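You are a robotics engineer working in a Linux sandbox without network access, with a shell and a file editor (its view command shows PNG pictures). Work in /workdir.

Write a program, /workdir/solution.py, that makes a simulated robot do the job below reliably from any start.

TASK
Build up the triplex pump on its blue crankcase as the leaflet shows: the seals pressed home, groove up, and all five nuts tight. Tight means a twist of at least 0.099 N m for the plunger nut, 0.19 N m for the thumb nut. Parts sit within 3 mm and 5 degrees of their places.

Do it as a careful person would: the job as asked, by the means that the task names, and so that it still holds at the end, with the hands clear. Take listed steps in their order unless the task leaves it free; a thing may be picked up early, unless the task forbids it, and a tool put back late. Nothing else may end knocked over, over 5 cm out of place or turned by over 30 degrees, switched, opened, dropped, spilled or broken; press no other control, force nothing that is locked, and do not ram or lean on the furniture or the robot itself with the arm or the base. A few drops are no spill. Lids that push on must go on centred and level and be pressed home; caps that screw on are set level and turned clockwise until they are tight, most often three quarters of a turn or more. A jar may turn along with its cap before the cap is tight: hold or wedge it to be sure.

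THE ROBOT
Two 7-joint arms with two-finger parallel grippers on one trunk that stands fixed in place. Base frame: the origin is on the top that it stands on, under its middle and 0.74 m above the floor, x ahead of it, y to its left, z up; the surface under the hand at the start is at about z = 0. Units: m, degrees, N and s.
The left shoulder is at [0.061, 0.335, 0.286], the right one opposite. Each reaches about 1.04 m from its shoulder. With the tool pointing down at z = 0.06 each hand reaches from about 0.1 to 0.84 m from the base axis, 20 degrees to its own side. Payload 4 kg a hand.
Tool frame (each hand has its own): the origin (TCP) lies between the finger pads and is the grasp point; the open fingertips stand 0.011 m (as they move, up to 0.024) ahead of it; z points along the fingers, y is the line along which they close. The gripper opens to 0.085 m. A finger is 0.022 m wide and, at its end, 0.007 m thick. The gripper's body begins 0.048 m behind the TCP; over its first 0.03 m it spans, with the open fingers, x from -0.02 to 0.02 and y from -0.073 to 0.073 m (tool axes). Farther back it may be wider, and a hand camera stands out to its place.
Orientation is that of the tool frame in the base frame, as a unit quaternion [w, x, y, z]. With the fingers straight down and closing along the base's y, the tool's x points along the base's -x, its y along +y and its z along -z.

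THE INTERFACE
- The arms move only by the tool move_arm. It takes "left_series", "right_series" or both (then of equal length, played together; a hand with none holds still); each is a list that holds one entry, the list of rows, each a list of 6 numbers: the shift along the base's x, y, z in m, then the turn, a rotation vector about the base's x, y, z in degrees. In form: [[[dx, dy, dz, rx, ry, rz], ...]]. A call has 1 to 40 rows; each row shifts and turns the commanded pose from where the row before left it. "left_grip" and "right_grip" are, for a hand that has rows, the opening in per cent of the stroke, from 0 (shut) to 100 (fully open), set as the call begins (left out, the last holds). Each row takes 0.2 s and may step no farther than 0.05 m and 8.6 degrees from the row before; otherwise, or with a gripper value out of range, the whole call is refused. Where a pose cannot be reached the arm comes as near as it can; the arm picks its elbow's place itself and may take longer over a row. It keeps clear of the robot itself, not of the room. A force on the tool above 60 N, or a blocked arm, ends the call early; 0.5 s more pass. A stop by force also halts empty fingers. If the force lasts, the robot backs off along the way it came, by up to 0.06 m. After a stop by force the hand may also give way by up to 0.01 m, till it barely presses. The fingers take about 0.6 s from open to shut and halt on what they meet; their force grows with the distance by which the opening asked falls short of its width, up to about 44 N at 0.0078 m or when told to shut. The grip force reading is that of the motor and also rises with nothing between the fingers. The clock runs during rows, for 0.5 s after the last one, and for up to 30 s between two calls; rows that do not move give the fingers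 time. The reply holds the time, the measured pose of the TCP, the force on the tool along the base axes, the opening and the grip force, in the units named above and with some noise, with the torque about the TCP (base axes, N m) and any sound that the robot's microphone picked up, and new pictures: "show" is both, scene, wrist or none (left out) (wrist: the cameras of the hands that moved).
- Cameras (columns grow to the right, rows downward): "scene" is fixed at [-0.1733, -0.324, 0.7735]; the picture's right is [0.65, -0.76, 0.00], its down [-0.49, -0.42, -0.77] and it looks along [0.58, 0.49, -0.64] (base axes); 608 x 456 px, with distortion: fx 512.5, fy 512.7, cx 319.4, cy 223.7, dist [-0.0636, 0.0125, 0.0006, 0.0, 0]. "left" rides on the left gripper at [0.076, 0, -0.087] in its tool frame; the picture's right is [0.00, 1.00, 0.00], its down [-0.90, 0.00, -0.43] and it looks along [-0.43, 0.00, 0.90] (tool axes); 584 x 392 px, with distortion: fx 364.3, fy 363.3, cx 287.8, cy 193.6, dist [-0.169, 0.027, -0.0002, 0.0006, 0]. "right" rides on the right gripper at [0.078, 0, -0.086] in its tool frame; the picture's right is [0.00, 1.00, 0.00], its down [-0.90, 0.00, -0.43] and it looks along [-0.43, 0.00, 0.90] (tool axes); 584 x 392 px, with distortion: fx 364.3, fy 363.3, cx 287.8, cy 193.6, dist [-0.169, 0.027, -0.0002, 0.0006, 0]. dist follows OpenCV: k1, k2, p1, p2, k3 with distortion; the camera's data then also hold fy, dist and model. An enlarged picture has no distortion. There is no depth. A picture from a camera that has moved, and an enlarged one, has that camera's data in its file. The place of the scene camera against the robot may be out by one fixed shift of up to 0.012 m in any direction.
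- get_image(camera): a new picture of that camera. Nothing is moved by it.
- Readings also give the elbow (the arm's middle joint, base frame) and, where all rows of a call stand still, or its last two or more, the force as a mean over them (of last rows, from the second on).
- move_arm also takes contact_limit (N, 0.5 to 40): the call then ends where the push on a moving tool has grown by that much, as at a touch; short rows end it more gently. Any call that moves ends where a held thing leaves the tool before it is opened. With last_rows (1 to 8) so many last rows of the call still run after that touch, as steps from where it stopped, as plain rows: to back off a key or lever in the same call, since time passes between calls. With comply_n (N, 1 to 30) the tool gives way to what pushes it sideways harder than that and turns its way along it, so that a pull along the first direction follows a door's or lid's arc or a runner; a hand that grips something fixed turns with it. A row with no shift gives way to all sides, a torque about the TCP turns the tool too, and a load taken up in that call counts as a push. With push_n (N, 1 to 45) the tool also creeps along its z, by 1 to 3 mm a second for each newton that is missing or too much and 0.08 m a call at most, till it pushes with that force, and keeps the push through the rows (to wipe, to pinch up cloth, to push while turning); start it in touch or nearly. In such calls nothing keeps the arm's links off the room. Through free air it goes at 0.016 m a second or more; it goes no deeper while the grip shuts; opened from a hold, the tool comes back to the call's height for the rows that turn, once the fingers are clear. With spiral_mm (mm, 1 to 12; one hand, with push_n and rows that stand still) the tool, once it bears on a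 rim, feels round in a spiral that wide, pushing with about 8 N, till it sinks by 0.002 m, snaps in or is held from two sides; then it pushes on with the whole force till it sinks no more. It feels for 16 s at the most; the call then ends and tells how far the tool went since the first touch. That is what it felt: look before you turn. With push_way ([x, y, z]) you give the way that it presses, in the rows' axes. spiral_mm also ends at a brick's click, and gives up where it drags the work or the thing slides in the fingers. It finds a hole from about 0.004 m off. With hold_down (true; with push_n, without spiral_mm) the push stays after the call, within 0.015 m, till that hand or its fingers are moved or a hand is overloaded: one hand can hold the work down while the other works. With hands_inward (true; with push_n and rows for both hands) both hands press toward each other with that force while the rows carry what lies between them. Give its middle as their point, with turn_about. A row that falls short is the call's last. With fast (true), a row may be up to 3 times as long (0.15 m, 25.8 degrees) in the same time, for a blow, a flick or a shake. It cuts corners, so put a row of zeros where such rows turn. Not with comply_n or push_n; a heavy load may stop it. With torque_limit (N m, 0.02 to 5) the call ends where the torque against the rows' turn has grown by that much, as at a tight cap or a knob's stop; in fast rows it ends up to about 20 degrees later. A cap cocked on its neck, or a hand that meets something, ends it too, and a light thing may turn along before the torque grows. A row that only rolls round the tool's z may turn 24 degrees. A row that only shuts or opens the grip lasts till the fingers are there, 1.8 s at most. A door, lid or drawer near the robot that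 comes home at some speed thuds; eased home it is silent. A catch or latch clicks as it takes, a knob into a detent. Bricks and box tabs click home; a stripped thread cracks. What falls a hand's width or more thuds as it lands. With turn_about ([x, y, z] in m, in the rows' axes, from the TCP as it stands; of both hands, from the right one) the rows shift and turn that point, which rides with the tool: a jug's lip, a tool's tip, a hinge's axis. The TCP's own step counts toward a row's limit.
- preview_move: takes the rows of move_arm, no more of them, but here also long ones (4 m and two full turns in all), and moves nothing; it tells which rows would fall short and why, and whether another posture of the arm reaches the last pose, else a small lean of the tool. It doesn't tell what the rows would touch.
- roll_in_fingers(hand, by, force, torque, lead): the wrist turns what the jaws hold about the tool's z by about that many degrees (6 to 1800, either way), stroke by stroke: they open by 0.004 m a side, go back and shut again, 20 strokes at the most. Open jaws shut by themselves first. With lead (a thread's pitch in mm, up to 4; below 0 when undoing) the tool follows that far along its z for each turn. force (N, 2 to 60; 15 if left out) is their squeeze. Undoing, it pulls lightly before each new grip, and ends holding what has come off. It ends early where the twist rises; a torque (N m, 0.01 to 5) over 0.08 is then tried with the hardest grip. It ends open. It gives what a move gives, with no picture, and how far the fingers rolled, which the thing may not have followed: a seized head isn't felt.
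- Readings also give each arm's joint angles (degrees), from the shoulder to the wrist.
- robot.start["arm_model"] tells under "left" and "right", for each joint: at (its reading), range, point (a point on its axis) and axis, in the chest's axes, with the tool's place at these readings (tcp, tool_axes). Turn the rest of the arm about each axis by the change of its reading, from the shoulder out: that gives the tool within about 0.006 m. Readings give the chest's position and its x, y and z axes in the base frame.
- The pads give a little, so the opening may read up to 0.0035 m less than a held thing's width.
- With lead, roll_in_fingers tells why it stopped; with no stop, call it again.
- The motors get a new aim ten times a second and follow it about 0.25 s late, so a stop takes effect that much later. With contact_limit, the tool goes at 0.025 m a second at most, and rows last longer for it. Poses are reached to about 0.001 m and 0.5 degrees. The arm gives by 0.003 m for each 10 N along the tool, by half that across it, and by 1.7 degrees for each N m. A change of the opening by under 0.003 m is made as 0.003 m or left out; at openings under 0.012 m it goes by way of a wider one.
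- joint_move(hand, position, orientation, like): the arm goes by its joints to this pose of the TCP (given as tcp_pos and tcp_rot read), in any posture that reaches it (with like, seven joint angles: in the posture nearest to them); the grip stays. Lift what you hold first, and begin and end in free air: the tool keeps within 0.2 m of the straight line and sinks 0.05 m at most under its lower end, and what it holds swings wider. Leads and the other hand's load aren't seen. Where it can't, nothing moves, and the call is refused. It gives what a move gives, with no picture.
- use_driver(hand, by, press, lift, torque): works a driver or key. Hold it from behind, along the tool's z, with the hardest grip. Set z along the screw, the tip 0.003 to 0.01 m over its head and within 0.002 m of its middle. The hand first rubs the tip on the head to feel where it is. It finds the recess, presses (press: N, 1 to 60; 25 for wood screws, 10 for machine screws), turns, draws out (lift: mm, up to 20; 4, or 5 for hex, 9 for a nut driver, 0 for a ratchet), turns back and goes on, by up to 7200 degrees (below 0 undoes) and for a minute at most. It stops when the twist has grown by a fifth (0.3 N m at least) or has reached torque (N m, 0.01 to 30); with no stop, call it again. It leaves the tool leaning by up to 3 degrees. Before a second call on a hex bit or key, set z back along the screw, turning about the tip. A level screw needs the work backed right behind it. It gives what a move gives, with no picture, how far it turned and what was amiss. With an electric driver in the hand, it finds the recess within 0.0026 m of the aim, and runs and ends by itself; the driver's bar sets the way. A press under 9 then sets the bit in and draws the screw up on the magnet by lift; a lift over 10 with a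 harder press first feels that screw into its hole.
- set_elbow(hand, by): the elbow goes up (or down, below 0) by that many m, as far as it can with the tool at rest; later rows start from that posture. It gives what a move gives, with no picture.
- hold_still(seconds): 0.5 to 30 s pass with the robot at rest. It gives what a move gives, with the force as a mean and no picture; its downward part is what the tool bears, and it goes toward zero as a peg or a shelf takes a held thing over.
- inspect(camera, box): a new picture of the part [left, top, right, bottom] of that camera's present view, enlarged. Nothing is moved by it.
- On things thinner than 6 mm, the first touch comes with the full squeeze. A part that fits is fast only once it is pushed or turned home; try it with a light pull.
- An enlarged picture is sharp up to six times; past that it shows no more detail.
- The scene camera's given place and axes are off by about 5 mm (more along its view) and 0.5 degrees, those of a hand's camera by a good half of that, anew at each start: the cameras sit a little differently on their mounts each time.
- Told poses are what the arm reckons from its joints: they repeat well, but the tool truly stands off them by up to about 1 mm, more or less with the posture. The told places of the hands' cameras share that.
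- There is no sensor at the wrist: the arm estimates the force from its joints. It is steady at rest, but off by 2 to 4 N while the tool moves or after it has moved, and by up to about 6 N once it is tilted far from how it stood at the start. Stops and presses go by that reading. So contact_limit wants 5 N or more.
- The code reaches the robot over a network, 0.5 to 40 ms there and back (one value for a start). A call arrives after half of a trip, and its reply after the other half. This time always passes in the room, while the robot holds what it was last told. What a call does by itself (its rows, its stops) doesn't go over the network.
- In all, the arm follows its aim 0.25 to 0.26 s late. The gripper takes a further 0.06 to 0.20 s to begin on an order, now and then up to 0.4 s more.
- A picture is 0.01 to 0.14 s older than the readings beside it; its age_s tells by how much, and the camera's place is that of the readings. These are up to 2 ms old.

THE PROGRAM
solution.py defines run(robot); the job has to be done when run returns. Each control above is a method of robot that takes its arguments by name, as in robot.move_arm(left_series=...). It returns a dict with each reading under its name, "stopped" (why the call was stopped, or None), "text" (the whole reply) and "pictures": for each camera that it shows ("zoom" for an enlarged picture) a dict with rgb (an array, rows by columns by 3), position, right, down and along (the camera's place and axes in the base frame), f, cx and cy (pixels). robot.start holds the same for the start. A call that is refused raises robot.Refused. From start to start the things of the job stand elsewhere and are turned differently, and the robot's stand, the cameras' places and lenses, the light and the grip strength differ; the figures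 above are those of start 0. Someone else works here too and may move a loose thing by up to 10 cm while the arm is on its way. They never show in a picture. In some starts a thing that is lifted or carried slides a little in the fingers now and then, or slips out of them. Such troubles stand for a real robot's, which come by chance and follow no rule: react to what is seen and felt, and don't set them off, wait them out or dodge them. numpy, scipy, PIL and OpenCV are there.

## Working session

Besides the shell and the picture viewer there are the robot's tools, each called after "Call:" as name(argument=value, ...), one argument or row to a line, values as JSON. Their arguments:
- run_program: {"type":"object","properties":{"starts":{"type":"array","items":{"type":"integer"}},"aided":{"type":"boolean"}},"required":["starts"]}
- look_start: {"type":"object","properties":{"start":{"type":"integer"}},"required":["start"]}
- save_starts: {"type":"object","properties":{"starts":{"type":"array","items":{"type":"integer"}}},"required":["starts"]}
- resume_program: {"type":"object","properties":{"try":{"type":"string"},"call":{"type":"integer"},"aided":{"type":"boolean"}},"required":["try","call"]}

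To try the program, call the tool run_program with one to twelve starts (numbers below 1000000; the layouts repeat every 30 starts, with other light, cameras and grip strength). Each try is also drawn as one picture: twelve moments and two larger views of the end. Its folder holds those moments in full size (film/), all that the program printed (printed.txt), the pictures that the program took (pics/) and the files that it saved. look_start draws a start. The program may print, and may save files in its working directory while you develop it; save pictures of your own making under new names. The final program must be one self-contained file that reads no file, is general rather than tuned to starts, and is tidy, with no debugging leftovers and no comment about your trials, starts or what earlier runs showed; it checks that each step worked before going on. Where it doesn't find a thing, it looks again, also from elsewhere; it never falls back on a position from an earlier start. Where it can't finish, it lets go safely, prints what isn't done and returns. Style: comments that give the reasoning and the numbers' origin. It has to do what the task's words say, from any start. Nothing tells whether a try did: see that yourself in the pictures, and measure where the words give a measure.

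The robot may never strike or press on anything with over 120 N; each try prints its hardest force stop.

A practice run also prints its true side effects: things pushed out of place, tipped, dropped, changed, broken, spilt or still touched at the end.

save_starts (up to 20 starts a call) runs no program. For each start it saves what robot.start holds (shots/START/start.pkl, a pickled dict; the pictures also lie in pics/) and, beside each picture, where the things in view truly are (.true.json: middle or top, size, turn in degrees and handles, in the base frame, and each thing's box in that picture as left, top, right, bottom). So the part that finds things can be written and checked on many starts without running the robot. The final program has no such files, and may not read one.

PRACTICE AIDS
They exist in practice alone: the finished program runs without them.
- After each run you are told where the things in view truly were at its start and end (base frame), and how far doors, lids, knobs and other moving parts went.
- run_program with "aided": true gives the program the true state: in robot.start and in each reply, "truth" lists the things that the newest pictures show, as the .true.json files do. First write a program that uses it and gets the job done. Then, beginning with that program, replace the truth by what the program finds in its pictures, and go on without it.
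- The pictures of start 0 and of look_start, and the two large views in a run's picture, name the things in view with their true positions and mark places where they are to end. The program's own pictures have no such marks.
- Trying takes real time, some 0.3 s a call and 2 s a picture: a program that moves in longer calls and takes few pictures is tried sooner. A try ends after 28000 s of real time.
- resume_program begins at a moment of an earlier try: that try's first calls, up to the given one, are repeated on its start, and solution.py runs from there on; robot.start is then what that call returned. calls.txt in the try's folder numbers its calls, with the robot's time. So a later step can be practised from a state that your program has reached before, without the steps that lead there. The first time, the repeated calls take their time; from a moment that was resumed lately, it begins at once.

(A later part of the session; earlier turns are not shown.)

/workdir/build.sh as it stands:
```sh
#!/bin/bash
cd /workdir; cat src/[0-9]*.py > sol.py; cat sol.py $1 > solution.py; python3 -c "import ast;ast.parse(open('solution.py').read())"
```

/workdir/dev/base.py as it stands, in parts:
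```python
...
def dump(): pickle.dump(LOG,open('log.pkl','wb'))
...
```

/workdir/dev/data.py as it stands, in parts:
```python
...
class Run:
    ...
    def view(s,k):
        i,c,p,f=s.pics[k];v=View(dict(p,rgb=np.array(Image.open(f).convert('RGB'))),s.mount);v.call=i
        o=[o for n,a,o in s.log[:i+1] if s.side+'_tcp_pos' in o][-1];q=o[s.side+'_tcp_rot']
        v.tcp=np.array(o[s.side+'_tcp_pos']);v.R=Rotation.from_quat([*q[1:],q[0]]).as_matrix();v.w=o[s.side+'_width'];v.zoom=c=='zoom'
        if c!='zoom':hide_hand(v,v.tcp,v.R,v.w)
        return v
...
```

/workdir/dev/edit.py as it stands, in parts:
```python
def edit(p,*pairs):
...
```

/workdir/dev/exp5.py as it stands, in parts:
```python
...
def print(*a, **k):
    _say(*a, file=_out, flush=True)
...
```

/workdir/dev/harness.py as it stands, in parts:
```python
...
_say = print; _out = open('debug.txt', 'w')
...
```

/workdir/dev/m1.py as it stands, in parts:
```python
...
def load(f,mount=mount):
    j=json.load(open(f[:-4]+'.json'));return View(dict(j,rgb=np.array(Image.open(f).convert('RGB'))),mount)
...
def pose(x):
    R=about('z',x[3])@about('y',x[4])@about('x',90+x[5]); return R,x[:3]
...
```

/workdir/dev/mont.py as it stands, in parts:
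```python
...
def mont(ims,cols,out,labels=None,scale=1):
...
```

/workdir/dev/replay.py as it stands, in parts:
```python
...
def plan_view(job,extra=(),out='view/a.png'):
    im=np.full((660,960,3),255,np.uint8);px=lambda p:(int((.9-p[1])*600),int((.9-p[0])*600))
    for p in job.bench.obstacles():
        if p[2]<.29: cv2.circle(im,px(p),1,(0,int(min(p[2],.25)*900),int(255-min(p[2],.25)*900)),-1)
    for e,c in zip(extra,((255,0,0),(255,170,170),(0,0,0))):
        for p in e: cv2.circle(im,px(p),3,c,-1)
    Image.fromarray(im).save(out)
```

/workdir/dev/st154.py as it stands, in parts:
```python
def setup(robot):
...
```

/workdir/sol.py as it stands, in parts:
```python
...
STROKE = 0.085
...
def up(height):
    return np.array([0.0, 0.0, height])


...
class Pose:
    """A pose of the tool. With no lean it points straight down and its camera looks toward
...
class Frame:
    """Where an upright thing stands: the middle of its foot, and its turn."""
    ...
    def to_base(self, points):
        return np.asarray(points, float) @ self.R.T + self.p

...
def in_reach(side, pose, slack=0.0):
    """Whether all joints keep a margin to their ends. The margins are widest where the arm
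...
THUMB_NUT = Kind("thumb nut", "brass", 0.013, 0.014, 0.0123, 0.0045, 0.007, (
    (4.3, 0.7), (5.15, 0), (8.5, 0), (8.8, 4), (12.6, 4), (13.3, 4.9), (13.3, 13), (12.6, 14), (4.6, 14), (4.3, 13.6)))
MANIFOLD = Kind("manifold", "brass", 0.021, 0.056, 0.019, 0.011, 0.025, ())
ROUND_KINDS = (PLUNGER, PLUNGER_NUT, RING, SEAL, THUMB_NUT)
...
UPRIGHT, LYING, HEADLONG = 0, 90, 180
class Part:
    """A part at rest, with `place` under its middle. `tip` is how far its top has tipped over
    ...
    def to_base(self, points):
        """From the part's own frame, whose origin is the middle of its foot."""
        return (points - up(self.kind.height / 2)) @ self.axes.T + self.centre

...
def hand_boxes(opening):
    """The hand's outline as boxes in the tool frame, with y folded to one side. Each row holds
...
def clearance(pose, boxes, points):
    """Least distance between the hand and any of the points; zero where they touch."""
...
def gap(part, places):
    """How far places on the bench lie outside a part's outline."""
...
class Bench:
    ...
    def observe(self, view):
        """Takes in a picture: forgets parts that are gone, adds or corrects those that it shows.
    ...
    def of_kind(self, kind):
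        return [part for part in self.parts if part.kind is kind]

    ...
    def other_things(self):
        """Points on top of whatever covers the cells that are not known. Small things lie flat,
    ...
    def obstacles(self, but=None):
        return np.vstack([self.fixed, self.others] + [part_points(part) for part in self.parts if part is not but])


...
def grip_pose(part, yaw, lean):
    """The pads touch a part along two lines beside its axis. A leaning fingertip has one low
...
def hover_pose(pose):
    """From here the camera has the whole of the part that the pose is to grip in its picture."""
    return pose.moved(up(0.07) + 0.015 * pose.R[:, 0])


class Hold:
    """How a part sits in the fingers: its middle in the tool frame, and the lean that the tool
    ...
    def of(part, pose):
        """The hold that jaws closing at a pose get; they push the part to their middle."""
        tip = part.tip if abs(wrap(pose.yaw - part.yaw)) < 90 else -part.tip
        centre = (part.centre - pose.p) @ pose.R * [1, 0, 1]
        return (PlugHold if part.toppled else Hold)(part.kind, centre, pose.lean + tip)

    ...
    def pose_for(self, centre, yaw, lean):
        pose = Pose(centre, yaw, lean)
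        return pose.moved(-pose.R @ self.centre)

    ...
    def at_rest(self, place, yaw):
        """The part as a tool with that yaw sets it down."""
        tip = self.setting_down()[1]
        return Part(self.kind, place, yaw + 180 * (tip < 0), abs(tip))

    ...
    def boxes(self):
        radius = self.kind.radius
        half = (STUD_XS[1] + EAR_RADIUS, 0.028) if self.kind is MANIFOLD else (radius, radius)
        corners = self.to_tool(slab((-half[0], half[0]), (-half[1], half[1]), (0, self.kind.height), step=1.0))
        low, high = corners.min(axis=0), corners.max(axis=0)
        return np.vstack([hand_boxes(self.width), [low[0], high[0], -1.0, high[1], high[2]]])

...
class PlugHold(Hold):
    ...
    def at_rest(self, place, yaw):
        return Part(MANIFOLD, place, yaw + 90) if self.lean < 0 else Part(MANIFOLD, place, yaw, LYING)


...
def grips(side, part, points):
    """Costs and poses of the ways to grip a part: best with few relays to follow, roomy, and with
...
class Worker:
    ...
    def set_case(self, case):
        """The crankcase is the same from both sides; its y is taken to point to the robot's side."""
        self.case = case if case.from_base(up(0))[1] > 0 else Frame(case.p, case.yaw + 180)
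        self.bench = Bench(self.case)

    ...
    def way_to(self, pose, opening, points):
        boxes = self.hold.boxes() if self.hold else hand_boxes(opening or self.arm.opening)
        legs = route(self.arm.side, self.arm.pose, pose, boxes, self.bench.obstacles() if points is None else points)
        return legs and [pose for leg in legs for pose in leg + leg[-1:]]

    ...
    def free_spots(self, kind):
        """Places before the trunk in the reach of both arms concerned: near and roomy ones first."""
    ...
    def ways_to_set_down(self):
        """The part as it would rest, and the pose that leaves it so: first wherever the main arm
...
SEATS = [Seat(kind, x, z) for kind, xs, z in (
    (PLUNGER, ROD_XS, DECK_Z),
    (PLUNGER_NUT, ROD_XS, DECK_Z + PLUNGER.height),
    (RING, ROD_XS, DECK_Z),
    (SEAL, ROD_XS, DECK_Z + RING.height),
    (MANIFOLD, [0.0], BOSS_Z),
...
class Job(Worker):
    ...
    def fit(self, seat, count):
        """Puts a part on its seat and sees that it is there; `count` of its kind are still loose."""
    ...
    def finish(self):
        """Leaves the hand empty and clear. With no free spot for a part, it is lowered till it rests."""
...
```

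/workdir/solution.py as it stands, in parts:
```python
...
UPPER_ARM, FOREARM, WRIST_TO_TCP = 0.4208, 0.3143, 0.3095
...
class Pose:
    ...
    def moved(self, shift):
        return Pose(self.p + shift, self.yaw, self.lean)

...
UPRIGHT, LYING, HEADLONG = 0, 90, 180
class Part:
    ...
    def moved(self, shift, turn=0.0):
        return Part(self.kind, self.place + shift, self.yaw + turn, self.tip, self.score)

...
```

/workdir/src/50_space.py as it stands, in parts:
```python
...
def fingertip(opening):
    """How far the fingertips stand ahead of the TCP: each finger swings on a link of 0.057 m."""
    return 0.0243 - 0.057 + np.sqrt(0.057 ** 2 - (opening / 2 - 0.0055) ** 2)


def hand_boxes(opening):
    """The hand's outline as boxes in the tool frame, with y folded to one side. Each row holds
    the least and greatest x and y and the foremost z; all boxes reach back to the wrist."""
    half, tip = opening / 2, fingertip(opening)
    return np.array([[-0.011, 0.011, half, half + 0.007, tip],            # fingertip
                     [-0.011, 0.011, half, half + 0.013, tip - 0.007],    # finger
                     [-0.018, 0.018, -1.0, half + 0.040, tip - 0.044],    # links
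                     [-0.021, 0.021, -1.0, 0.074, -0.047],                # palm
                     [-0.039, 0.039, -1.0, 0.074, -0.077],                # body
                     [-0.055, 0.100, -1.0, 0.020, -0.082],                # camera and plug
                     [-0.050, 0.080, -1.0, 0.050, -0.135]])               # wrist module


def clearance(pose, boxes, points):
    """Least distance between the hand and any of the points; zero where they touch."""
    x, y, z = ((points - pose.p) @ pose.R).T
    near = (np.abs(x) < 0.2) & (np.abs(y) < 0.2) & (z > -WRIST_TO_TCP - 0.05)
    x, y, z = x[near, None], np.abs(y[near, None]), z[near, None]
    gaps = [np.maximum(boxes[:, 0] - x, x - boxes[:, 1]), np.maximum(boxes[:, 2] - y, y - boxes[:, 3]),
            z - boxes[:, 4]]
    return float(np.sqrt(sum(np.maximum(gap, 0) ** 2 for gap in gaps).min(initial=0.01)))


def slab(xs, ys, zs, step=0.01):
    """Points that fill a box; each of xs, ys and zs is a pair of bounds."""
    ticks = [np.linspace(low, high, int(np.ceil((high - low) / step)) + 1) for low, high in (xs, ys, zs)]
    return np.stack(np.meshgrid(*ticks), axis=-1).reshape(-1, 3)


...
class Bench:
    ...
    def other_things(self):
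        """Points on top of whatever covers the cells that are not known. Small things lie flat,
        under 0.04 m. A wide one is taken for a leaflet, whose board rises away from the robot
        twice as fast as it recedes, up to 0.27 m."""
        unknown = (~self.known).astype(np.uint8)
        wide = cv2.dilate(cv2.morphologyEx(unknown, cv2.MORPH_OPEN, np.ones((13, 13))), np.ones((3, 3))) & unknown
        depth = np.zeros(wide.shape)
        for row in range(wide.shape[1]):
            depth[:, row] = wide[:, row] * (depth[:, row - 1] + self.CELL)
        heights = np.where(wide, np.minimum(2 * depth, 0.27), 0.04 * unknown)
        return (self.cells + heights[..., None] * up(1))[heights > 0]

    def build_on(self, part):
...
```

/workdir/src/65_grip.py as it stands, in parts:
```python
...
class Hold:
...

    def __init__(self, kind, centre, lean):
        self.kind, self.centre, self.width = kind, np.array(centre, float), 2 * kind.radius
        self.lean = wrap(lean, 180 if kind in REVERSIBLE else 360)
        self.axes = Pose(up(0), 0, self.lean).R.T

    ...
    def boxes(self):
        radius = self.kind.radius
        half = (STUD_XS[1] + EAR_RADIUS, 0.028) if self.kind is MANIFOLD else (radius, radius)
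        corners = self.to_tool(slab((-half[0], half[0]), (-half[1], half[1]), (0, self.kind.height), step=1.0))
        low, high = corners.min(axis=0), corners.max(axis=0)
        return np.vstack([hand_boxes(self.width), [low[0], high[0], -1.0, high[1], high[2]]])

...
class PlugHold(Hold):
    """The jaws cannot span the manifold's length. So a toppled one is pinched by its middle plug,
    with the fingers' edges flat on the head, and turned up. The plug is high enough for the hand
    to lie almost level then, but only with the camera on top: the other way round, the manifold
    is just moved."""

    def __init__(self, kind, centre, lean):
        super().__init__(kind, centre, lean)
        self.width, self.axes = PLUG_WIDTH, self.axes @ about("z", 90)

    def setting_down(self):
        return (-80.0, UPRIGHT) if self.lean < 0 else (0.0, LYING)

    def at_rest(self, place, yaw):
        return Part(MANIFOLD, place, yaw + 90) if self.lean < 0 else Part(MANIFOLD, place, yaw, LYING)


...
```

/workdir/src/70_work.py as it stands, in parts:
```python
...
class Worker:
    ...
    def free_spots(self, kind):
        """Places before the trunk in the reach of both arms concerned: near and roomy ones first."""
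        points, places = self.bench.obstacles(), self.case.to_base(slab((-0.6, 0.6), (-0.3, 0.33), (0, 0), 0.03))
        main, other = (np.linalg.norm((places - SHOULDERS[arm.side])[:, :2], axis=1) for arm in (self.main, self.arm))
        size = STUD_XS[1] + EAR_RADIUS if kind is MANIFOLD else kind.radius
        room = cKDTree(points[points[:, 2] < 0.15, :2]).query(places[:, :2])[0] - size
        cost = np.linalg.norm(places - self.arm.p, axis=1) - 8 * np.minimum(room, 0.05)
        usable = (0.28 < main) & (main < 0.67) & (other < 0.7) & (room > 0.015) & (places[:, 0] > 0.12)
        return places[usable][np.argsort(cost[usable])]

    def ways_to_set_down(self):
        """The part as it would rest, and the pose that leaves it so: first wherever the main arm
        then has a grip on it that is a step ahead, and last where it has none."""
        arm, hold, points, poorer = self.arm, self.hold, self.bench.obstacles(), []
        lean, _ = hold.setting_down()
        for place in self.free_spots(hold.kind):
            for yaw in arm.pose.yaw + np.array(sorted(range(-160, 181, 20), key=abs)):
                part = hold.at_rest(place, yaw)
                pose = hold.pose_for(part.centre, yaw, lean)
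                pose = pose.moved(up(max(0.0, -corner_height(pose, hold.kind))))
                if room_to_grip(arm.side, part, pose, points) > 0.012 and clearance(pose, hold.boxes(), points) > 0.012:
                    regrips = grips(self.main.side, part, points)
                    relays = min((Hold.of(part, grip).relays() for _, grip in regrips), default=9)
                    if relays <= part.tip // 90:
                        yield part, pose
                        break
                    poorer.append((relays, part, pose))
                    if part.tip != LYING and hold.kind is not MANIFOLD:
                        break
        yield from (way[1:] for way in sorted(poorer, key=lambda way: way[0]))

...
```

```bash
cd /workdir && python3 - <<'E'
import pickle
s=pickle.load(open('shots/0/start.pkl','rb'))
m=s['arm_model']['left']
print(m.keys() if isinstance(m,dict) else type(m))
for j in (m['joints'] if 'joints' in m else m): print(j if not isinstance(j,dict) else (j.get('at'),j.get('range')))
E
cat > dev/m8.py <<'E'
from replay import *
import sys,sol
class FakeArm(Arm):
    def __init__(s,side,pose): s.side=side;s.pose=pose;s.p=pose.p;s.R=pose.R;s.opening=STROKE
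def world(name):
    r=Run(name);job=Job.__new__(Job);job.hold=None;job.set_case(r.case)
    B=job.bench
    for k,(i,c,p,f) in enumerate(r.pics):
        if c==r.side and i>14 and k%2==0:
            B.kinds=(THUMB_NUT,);B.observe(r.view(k))
    B.parts=B.parts[:2]
    job.arm=job.main=FakeArm(r.side,Pose([.4,0,.2],0));job.spare=FakeArm('left' if r.side=='right' else 'right',Pose(up(0),0))
    return job
if __name__=='__main__':
  ims=[]
  for name in sys.argv[1:]:
    job=world(name);pts=job.bench.obstacles();side=job.arm.side
    part=Part(MANIFOLD,[.4,0,0],0,LYING);hold=Hold.of(part,grip_pose(part,180,0))
    spots=job.free_spots(MANIFOLD);reach=[];ok=[]
    for lean,slack in ((-80,0),(-80,1),(-70,0),(-70,1)):
        n=[0,0,0]
        for pl in spots:
            for yaw in range(0,360,10):
                rest=hold.at_rest(pl,yaw);pose=hold.pose_for(rest.centre,yaw,lean)
                if not in_reach(side,pose,slack): continue
                n[0]+=1
                if clearance(pose,hand_boxes(.028),pts)<.012: continue
                n[1]+=1
                if clearance(pose,hold.boxes(),pts)<.012: continue
                n[2]+=1
                if lean==-70 and slack: ok.append(pl)
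        print(name,len(spots),lean,slack,n)
    plan_view(job,(spots,[],ok));ims.append(Image.open('view/a.png').copy())
  mont(ims,2,'view/a.png',None,.8)
E
python3 dev/m8.py 018_start4 020_start0 021_start21 021_start26
```

```text
dict_keys(['at', 'range', 'point', 'axis', 'slides', 'tcp', 'tool_axes'])
at
range
point
axis
slides
tcp
tool_axes
018_start4 91 -80 0 [276, 78, 6]
018_start4 91 -80 1 [921, 272, 88]
018_start4 91 -70 0 [320, 132, 77]
018_start4 91 -70 1 [1029, 495, 317]
020_start0 49 -80 0 [116, 38, 22]
020_start0 49 -80 1 [409, 101, 42]
020_start0 49 -70 0 [106, 56, 27]
020_start0 49 -70 1 [450, 163, 91]
021_start21 93 -80 0 [318, 76, 13]
021_start21 93 -80 1 [969, 261, 78]
021_start21 93 -70 0 [429, 170, 103]
021_start21 93 -70 1 [1089, 475, 296]
021_start26 29 -80 0 [106, 20, 10]
021_start26 29 -80 1 [327, 45, 20]
021_start26 29 -70 0 [135, 36, 16]
021_start26 29 -70 1 [331, 82, 40]
```

View /workdir/view/a.png

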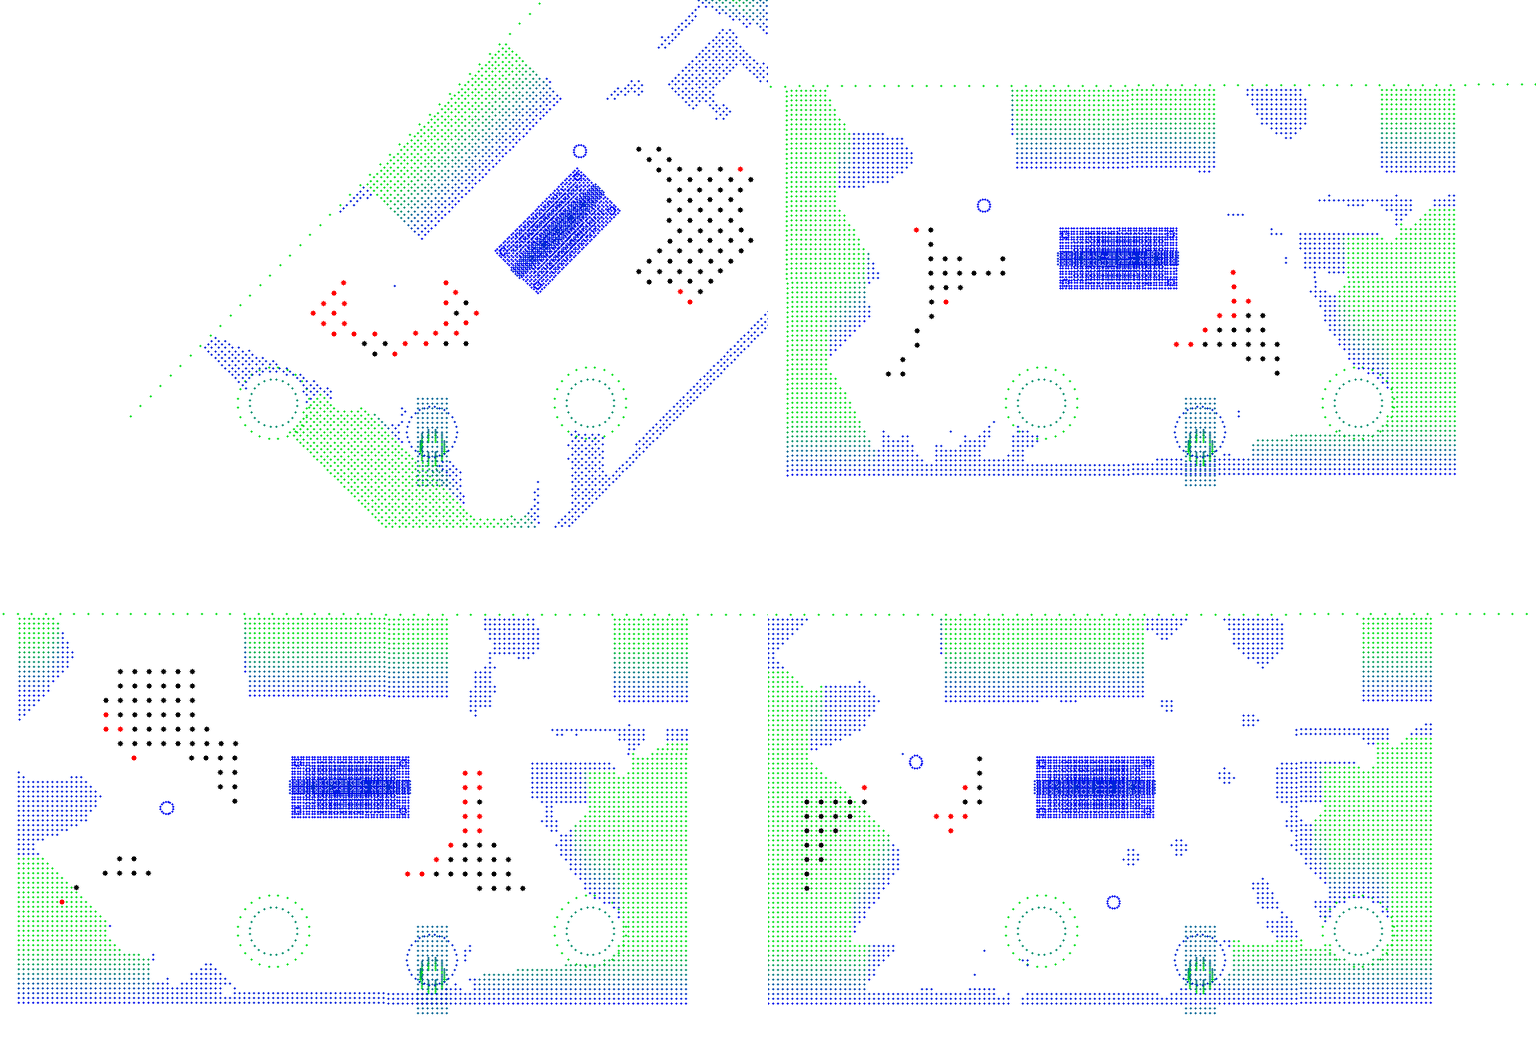

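```bash
cd /workdir && python3 - <<'E'
import pickle
s=pickle.load(open('shots/0/start.pkl','rb'))
m=s['arm_model']['left']
print(m['range'])
E
grep -h "allow a turn" runs/033_start143/printed.txt
python3 - <<'E'
import sys;sys.path[:0]=['/workdir','/workdir/dev']
import pickle,glob,numpy as np
Q=[]
for f in glob.glob('/workdir/runs/0*/log.pkl'):
    for n,a,o in pickle.load(open(f,'rb')):
        for h in('left','right'):
            if h+'_joint angles' in o: Q.append(o[h+'_joint angles'])
Q=np.array(Q);print(Q.min(0),Q.max(0))
E
```

```text
[[-175.0, 175.0], [-126.0, 126.0], [-175.0, 175.0], [2.0, 145.0], [-175.0, 175.0], [-117.0, 117.0], [-175.0, 175.0]]
left joints allow a turn about the tool's z of: [190.0, -310.0]Traceback (most recent call last):
  File "<stdin>", line 5, in <module>
ValueError: too many values to unpack (expected 3)
```

```bash
cd /workdir && cat > dev/e.py <<'E'
from edit import edit
edit('50_space.py',
 (('def hand_boxes(opening):','def slab('),
'''def hand_boxes(opening):
    """The hand's outline as boxes in the tool frame, with y folded to one side. Each row holds
    the least and greatest x, y and z."""
    half, tip, wrist = opening / 2, fingertip(opening), -WRIST_TO_TCP - 0.05
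    return np.array([[-0.011, 0.011, half, half + 0.007, wrist, tip],            # fingertip
                     [-0.011, 0.011, half, half + 0.013, wrist, tip - 0.007],    # finger
                     [-0.018, 0.018, -1.0, half + 0.040, wrist, tip - 0.044],    # links
                     [-0.021, 0.021, -1.0, 0.074, wrist, -0.047],                # palm
                     [-0.039, 0.039, -1.0, 0.074, wrist, -0.077],                # body
                     [-0.055, 0.100, -1.0, 0.020, wrist, -0.082],                # camera and plug
                     [-0.050, 0.080, -1.0, 0.050, wrist, -0.135]])               # wrist module


def clearance(pose, boxes, points):
    """Least distance between the hand and any of the points; zero where they touch."""
    x, y, z = ((points - pose.p) @ pose.R).T
    near = (np.abs(x) < 0.2) & (np.abs(y) < 0.2) & (z > boxes[:, 4].min())
    gaps = [np.maximum(boxes[:, 2 * k] - values[near, None], values[near, None] - boxes[:, 2 * k + 1])
            for k, values in enumerate((x, np.abs(y), z))]
    return float(np.sqrt(sum(np.maximum(gap, 0) ** 2 for gap in gaps).min(initial=0.01)))


'''),
 ('"""Points on top of whatever covers the cells that are not known. Small things lie flat,\n        under 0.04 m. A wide one is taken for a leaflet, whose board rises away from the robot\n        twice as fast as it recedes, up to 0.27 m."""',
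  '"""Points on the top and sides of whatever covers the cells that are not known. Small things\n        lie flat, under 0.04 m. A wide one is taken for a leaflet, whose board rises away from the\n        robot twice as fast as it recedes, up to 0.27 m."""'),
 ('''        return (self.cells + heights[..., None] * up(1))[heights > 0]
''','''        sides = wide > cv2.erode(wide, np.ones((3, 3)))
        return np.vstack([(self.cells + heights[..., None] * up(1))[heights > 0]]
                         + [self.cells[sides & (heights > z)] + up(z) for z in np.arange(0.04, 0.27, 0.04)])
'''))
edit('65_grip.py',
 ('[low[0], high[0], -1.0, high[1], high[2]]','[low[0], high[0], -1.0, high[1], low[2], high[2]]'),
 (('    """The jaws cannot span','    def __init__(self, kind, centre, lean):\n        super'),
'''    """The jaws cannot span the manifold's length. So a toppled one is pinched by its middle plug,
    with the fingers' edges flat on the head, and turned up. The wrist manages 70 degrees, which
    leaves it well inside the 33 from which it settles on its foot. That needs the camera to end
    on top: held the other way round, the manifold is just moved."""

'''),
 ('(-80.0, UPRIGHT)','(-70.0, UPRIGHT)'))
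edit('70_work.py',
 ('cKDTree(points[points[:, 2] < 0.15, :2])','cKDTree(points[:, :2])'),
 ('range(-160, 181, 20)','range(-170, 181, 10)'))
E
cd dev && python3 e.py && cd .. && ./build.sh && cp keep/final2.py solution.py; python3 dev/m6.py 018_start4 020_start0 021_start21 021_start26
```

```text
018_start4 NOGRIP[0.01 0.23]/0s m1/1s m0/0s m0/0s m0/0s m0/0s NOWAY/0s m0/0s m0/0s m0/0s m0/0s m1/1s m0/0s m0/0s m0m0/0s NOWAY/0s NOWAY/0s m1/1s NOGRIP[0.07 0.18]/0s NOWAY/0s NOGRIP[0.01 0.16]/0s m0/0s m0/0s m0/0s m0/0s
020_start0 s0m0/0s NOGRIP[-0.01  0.24]/0s m0/0s m0/0s NOGRIP[0.09 0.17]/0s m0/0s m0/0s NOGRIP[0.3  0.14]/0s m0m0/0s NOGRIP[-0.36  0.23]/0s NOGRIP[0.23 0.06]/0s m0/0s NOGRIP[0.38 0.17]/0s NOGRIP[0.29 0.22]/0s m0/0s m0/0s m0/0s m1/0s m0/0s NOGRIP[0.26 0.16]/0s m0/0s m0m0/0s m0/0s m0/0s m0m0/0s
021_start21 m0m0/0s m0/0s NOGRIP[0.26 0.22]/0s m0/0s m0/0s s0m0/0s m0/0s m0m0/0s m0/0s m0/0s m0/0s m0/0s NOGRIP[0.19 0.2 ]/0s s0m0/0s NOGRIP[0.05 0.2 ]/0s NOGRIP[0.35 0.19]/0s m0/0s m0/0s NOWAY/0s m0/0s NOWAY/0s m0/0s NOGRIP[0.33 0.21]/0s NOGRIP[0.33 0.01]/0s m0/0s
021_start26 NOGRIP[0.36 0.2 ]/0s NOGRIP[0.25 0.12]/0s NOWAY/0s NOGRIP[0.37 0.21]/0s NOWAY/0s NOWAY/0s m0NOWAY/0s m0NOWAY/0s NOGRIP[0.31 0.22]/0s NOWAY/0s NOWAY/0s NOGRIP[0.3  0.22]/0s NOWAY/0s NOGRIP[0.25 0.21]/0s NOGRIP[0.29 0.13]/0s NOWAY/0s NOWAY/0s NOWAY/0s NOWAY/0s NOWAY/0s NOWAY/0s NOGRIP[0.14 0.22]/0s NOWAY/0s NOGRIP[0.12 0.17]/0s NOGRIP[0.33 0.21]/0s
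```

```bash
cd /workdir && cat > dev/m6.py <<'E'
# offline: toppled manifolds at random places; is there a grip, and a way to stand it up?
from m8 import *
import sys
def world(name):
    r=Run(name);job=Job.__new__(Job);job.hold=None;job.set_case(r.case)
    B=job.bench
    for k,(i,c,p,f) in enumerate(r.pics):
        if c==r.side and i>14: B.kinds=(*ROUND_KINDS,MANIFOLD) if i<45 else (THUMB_NUT,);B.observe(r.view(k))
    B.parts=B.of_kind(THUMB_NUT)[:2];B.others=B.other_things()
    job.arm=job.main=FakeArm(r.side,Pose([.4,0,.2],0));job.spare=FakeArm('left' if r.side=='right' else 'right',Pose(up(0),0))
    return job
def cached(name):
    f='view/w_'+name+'.pkl'
    if not glob.glob(f):
        j=world(name);pickle.dump((j.case.p,j.case.yaw,j.bench.known,[p.place for p in j.bench.parts],j.main.side),open(f,'wb'))
    p,yaw,known,nuts,side=pickle.load(open(f,'rb'));job=Job.__new__(Job);job.hold=None;job.set_case(Frame(p,yaw));B=job.bench
    B.known=known;B.others=B.other_things();B.parts=[Part(THUMB_NUT,n) for n in nuts]
    job.arm=job.main=FakeArm(side,Pose([.4,0,.2],0));job.spare=FakeArm('left' if side=='right' else 'right',Pose(up(0),0))
    return job
if __name__=='__main__':
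  ims=[]
  for name in sys.argv[1:]:
    rng=np.random.default_rng(1)
    job=cached(name);B=job.bench;res=[];marks=[[],[],[]]
    while len(res)<40:
        place=job.case.to_base([rng.uniform(-.42,.42),rng.uniform(-.16,.25),0]);first=part=Part(MANIFOLD,place,rng.uniform(0,360),LYING)
        pts=B.obstacles()
        if gap(part,pts[pts[:,2]<.06]).min()<.005 or place[0]<.12: continue
        log=''
        for step in range(3):
            for arm in (job.main,job.spare):
                g=sorted(grips(arm.side,part,pts),key=lambda o:o[0])
                if g: break
            if not g: log+='NOGRIP';marks[0]+=list(first.to_base(slab((-.08,.08),(0,0),(.028,.028),.005)))+[first.to_base(up(.05))];break
            pose=g[0][1];job.arm=arm;arm.pose=hover_pose(pose);arm.p=arm.pose.p;job.hold=Hold.of(part,pose);n=-1
            for n,(rest,to) in enumerate(islice(job.ways_to_set_down(),20)):
                if job.way_to(to.moved(up(.04)),None,None): break
            else: log+='NOWAY%d'%n;marks[2]+=list(first.to_base(slab((-.08,.08),(0,0),(.028,.028),.005)))+[first.to_base(up(.05))];break
            log+=('m' if arm is job.main else 's')+str(n);part=rest;job.hold=None
            if not part.toppled: break
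        res.append(log)
    print(name,' '.join(res),flush=True)
    plan_view(job,marks);ims.append(Image.open('view/a.png').copy())
  mont(ims,2,'view/a.png',None,.8)
E
python3 dev/m6.py 018_start4 020_start0 021_start21 021_start26
```

```text
018_start4 NOGRIP m1 m0 m0 m0 m0 m0 NOWAY-1 m0 m0 m0 m0 m0 m1 m0 m0 m0 m0m0 NOWAY-1 NOWAY-1 m1 NOGRIP m0 NOWAY-1 NOGRIP m0 m0 m0 m0 s0m0 m0 NOGRIP m0 m0 NOGRIP m0 m0 m0 m0 NOWAY-1
020_start0 NOGRIP m0 m0m0 m0m0 m0 NOGRIP m0 NOGRIP m0 m0 NOGRIP m0 m0 m0m0 NOGRIP m0 m0m0 m0 NOGRIP NOGRIP m0m0 NOGRIP m0 NOGRIP NOGRIP s0m0 m0 m0 m0 m0 s0m0 NOGRIP m0 m0 NOGRIP m0 m0 m0 NOGRIP m0m0
021_start21 NOGRIP m0 m0m0 m0m0 m0 NOGRIP m0 NOGRIP m0 m0 m0 NOGRIP m0 m0 NOGRIP NOGRIP m0 m0 m0m0 m0 NOGRIP NOGRIP m0 NOGRIP m0 NOGRIP NOGRIP s0m0 m0 m0 m0 m0 s0m0 NOGRIP m0 m0 NOGRIP m0 m0 m0
021_start26 m0 m0m0 s0 m0 m0 m0 m0 m0 m0 m0 NOGRIP m0 m0 m0 m0m0 NOGRIP NOGRIP m0 m0m0 m0m0 NOGRIP m0 m0 m0 m0 m0 NOGRIP m0 m0 m0 m0 s0m0 NOGRIP m0 m0 m0 m0 m0 s0 NOGRIP
```

View /workdir/view/a.png

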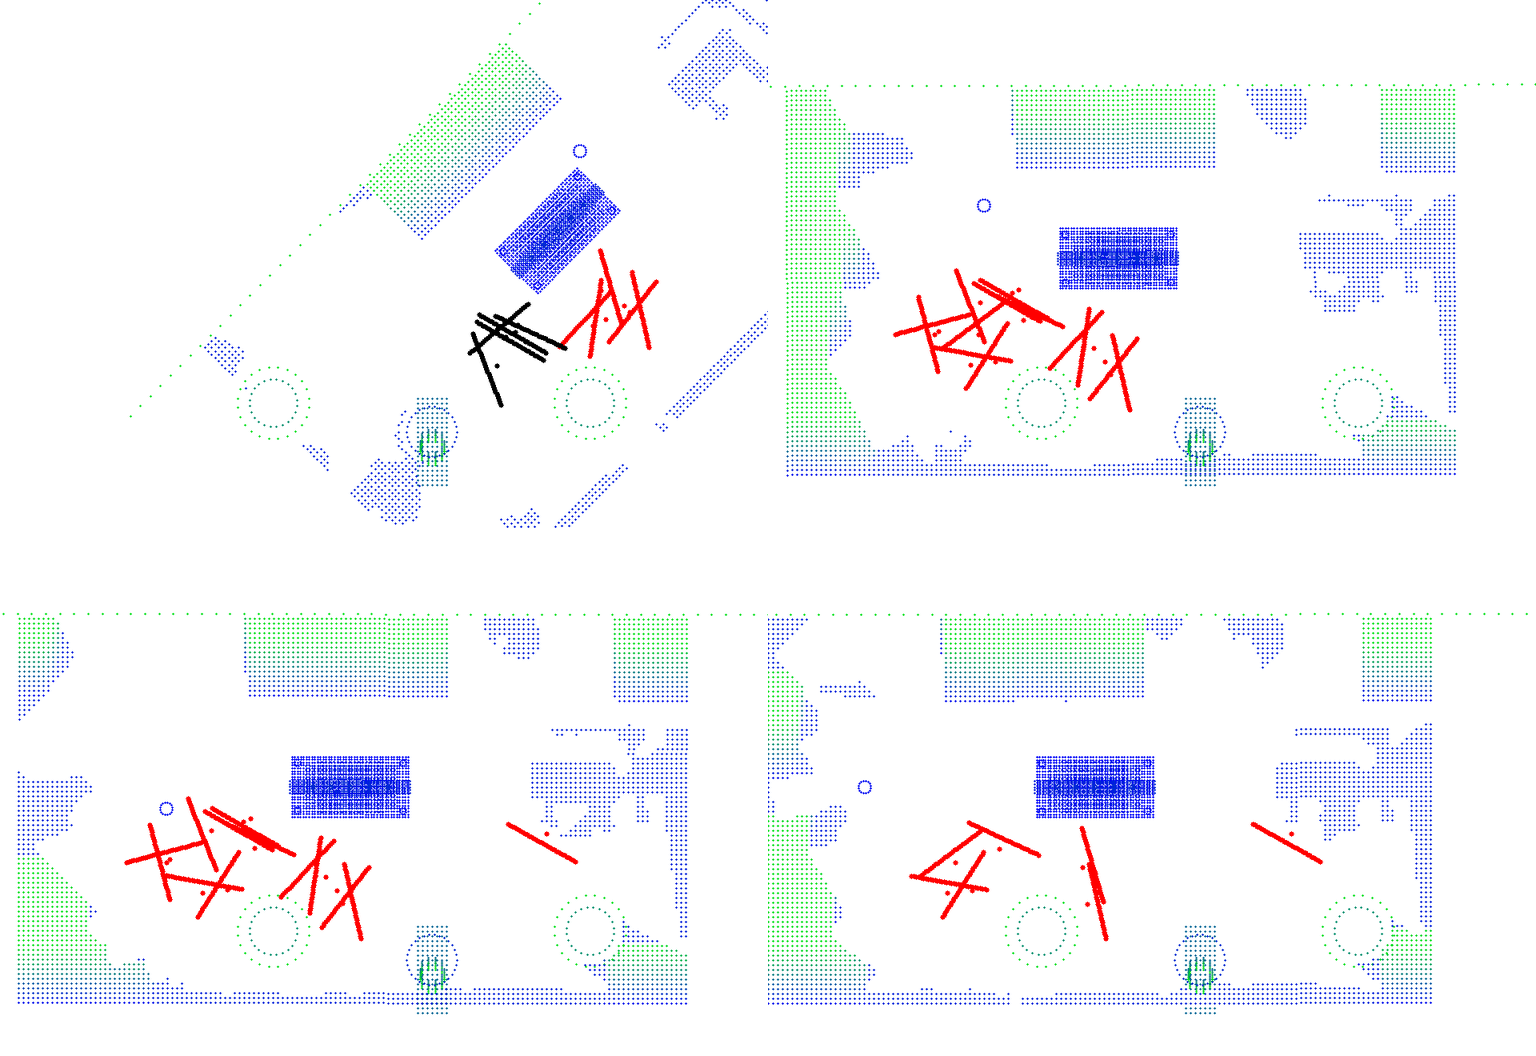

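```bash
cd /workdir && cat > dev/exp8.py <<'E'

def _run(robot):
    job = setup(robot)
    job.fit(SEATS[12], 1); job.finish(); _say('done')
E
cat sol.py dev/harness.py dev/st154.py dev/exp8.py > solution.py
```

```text
(no output)
```

Call:
resume_program(
  try="035_start154",
  call=393,
)

```text
start 154: the program ran to its end; ended at 1922 s after 196 calls; force stops 0; side effects: none; picture: runs/037_start154/film.png
truly, at the start (base frame, m): ceramic plunger middle [0.171, -0.36, 0.02], turned -25.0 degrees; brass ring middle [0.598, -0.273, 0.005], turned -108.0 degrees; ceramic plunger middle [0.269, -0.155, 0.02], turned 111.0 degrees; brass ring middle [0.477, -0.517, 0.005], turned -90.0 degrees; ceramic plunger middle [0.299, 0.056, 0.02], turned -75.0 degrees; brass ring middle [0.215, -0.319, 0.005], turned 0.0 degrees; pump manifold middle [0.676, -0.395, 0.028], turned -49.0 degrees; plunger nut middle [0.35, -0.464, 0.007], turned -121.0 degrees; plunger seal middle [0.293, -0.353, 0.005], turned 113.0 degrees; plunger nut middle [0.294, -0.08, 0.007], turned 130.0 degrees; plunger seal middle [0.426, -0.459, 0.005], turned -59.0 degrees; plunger nut middle [0.35, -0.363, 0.007], turned 173.0 degrees; plunger seal middle [0.448, -0.133, 0.005], turned -32.0 degrees; thumb nut middle [0.195, 0.071, 0.007], turned -156.0 degrees; leaflet middle [0.607, -0.072, 0.133], turned -45.0 degrees; push pin middle [0.694, -0.557, 0.016], turned -45.0 degrees
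truly, at the end (base frame, m): ceramic plunger middle [0.389, -0.233, 0.068], turned -32.0 degrees; brass ring middle [0.418, -0.262, 0.053], turned -54.0 degrees; ceramic plunger middle [0.446, -0.29, 0.068], turned 25.0 degrees; brass ring middle [0.446, -0.289, 0.053], turned -119.0 degrees; ceramic plunger middle [0.417, -0.261, 0.068], turned 149.0 degrees; brass ring middle [0.389, -0.234, 0.053], turned -29.0 degrees; pump manifold middle [0.578, -0.501, 0.023], turned -44.0 degrees; plunger nut middle [0.417, -0.262, 0.094], turned -150.0 degrees; plunger seal middle [0.389, -0.233, 0.062], turned 108.0 degrees; plunger nut middle [0.389, -0.233, 0.094], turned -35.0 degrees; plunger seal middle [0.446, -0.29, 0.062], turned -89.0 degrees; plunger nut middle [0.446, -0.29, 0.094], turned 103.0 degrees; plunger seal middle [0.417, -0.262, 0.062], turned -91.0 degrees; thumb nut middle [0.034, -0.163, 0.007], turned -20.0 degrees; thumb nut middle [0.195, 0.071, 0.007], turned -156.0 degrees
ile "solution.py", line 1484, in pick
    guess, planned = self.approach(kind)
                     ~~~~~~~~~~~~~^^^^^^
  File "solution.py", line 1478, in approach
    raise Trouble(f"no {kind.name} is found where it can be gripped")
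<run_path>.Trouble: no manifold is found where it can be gripped
```

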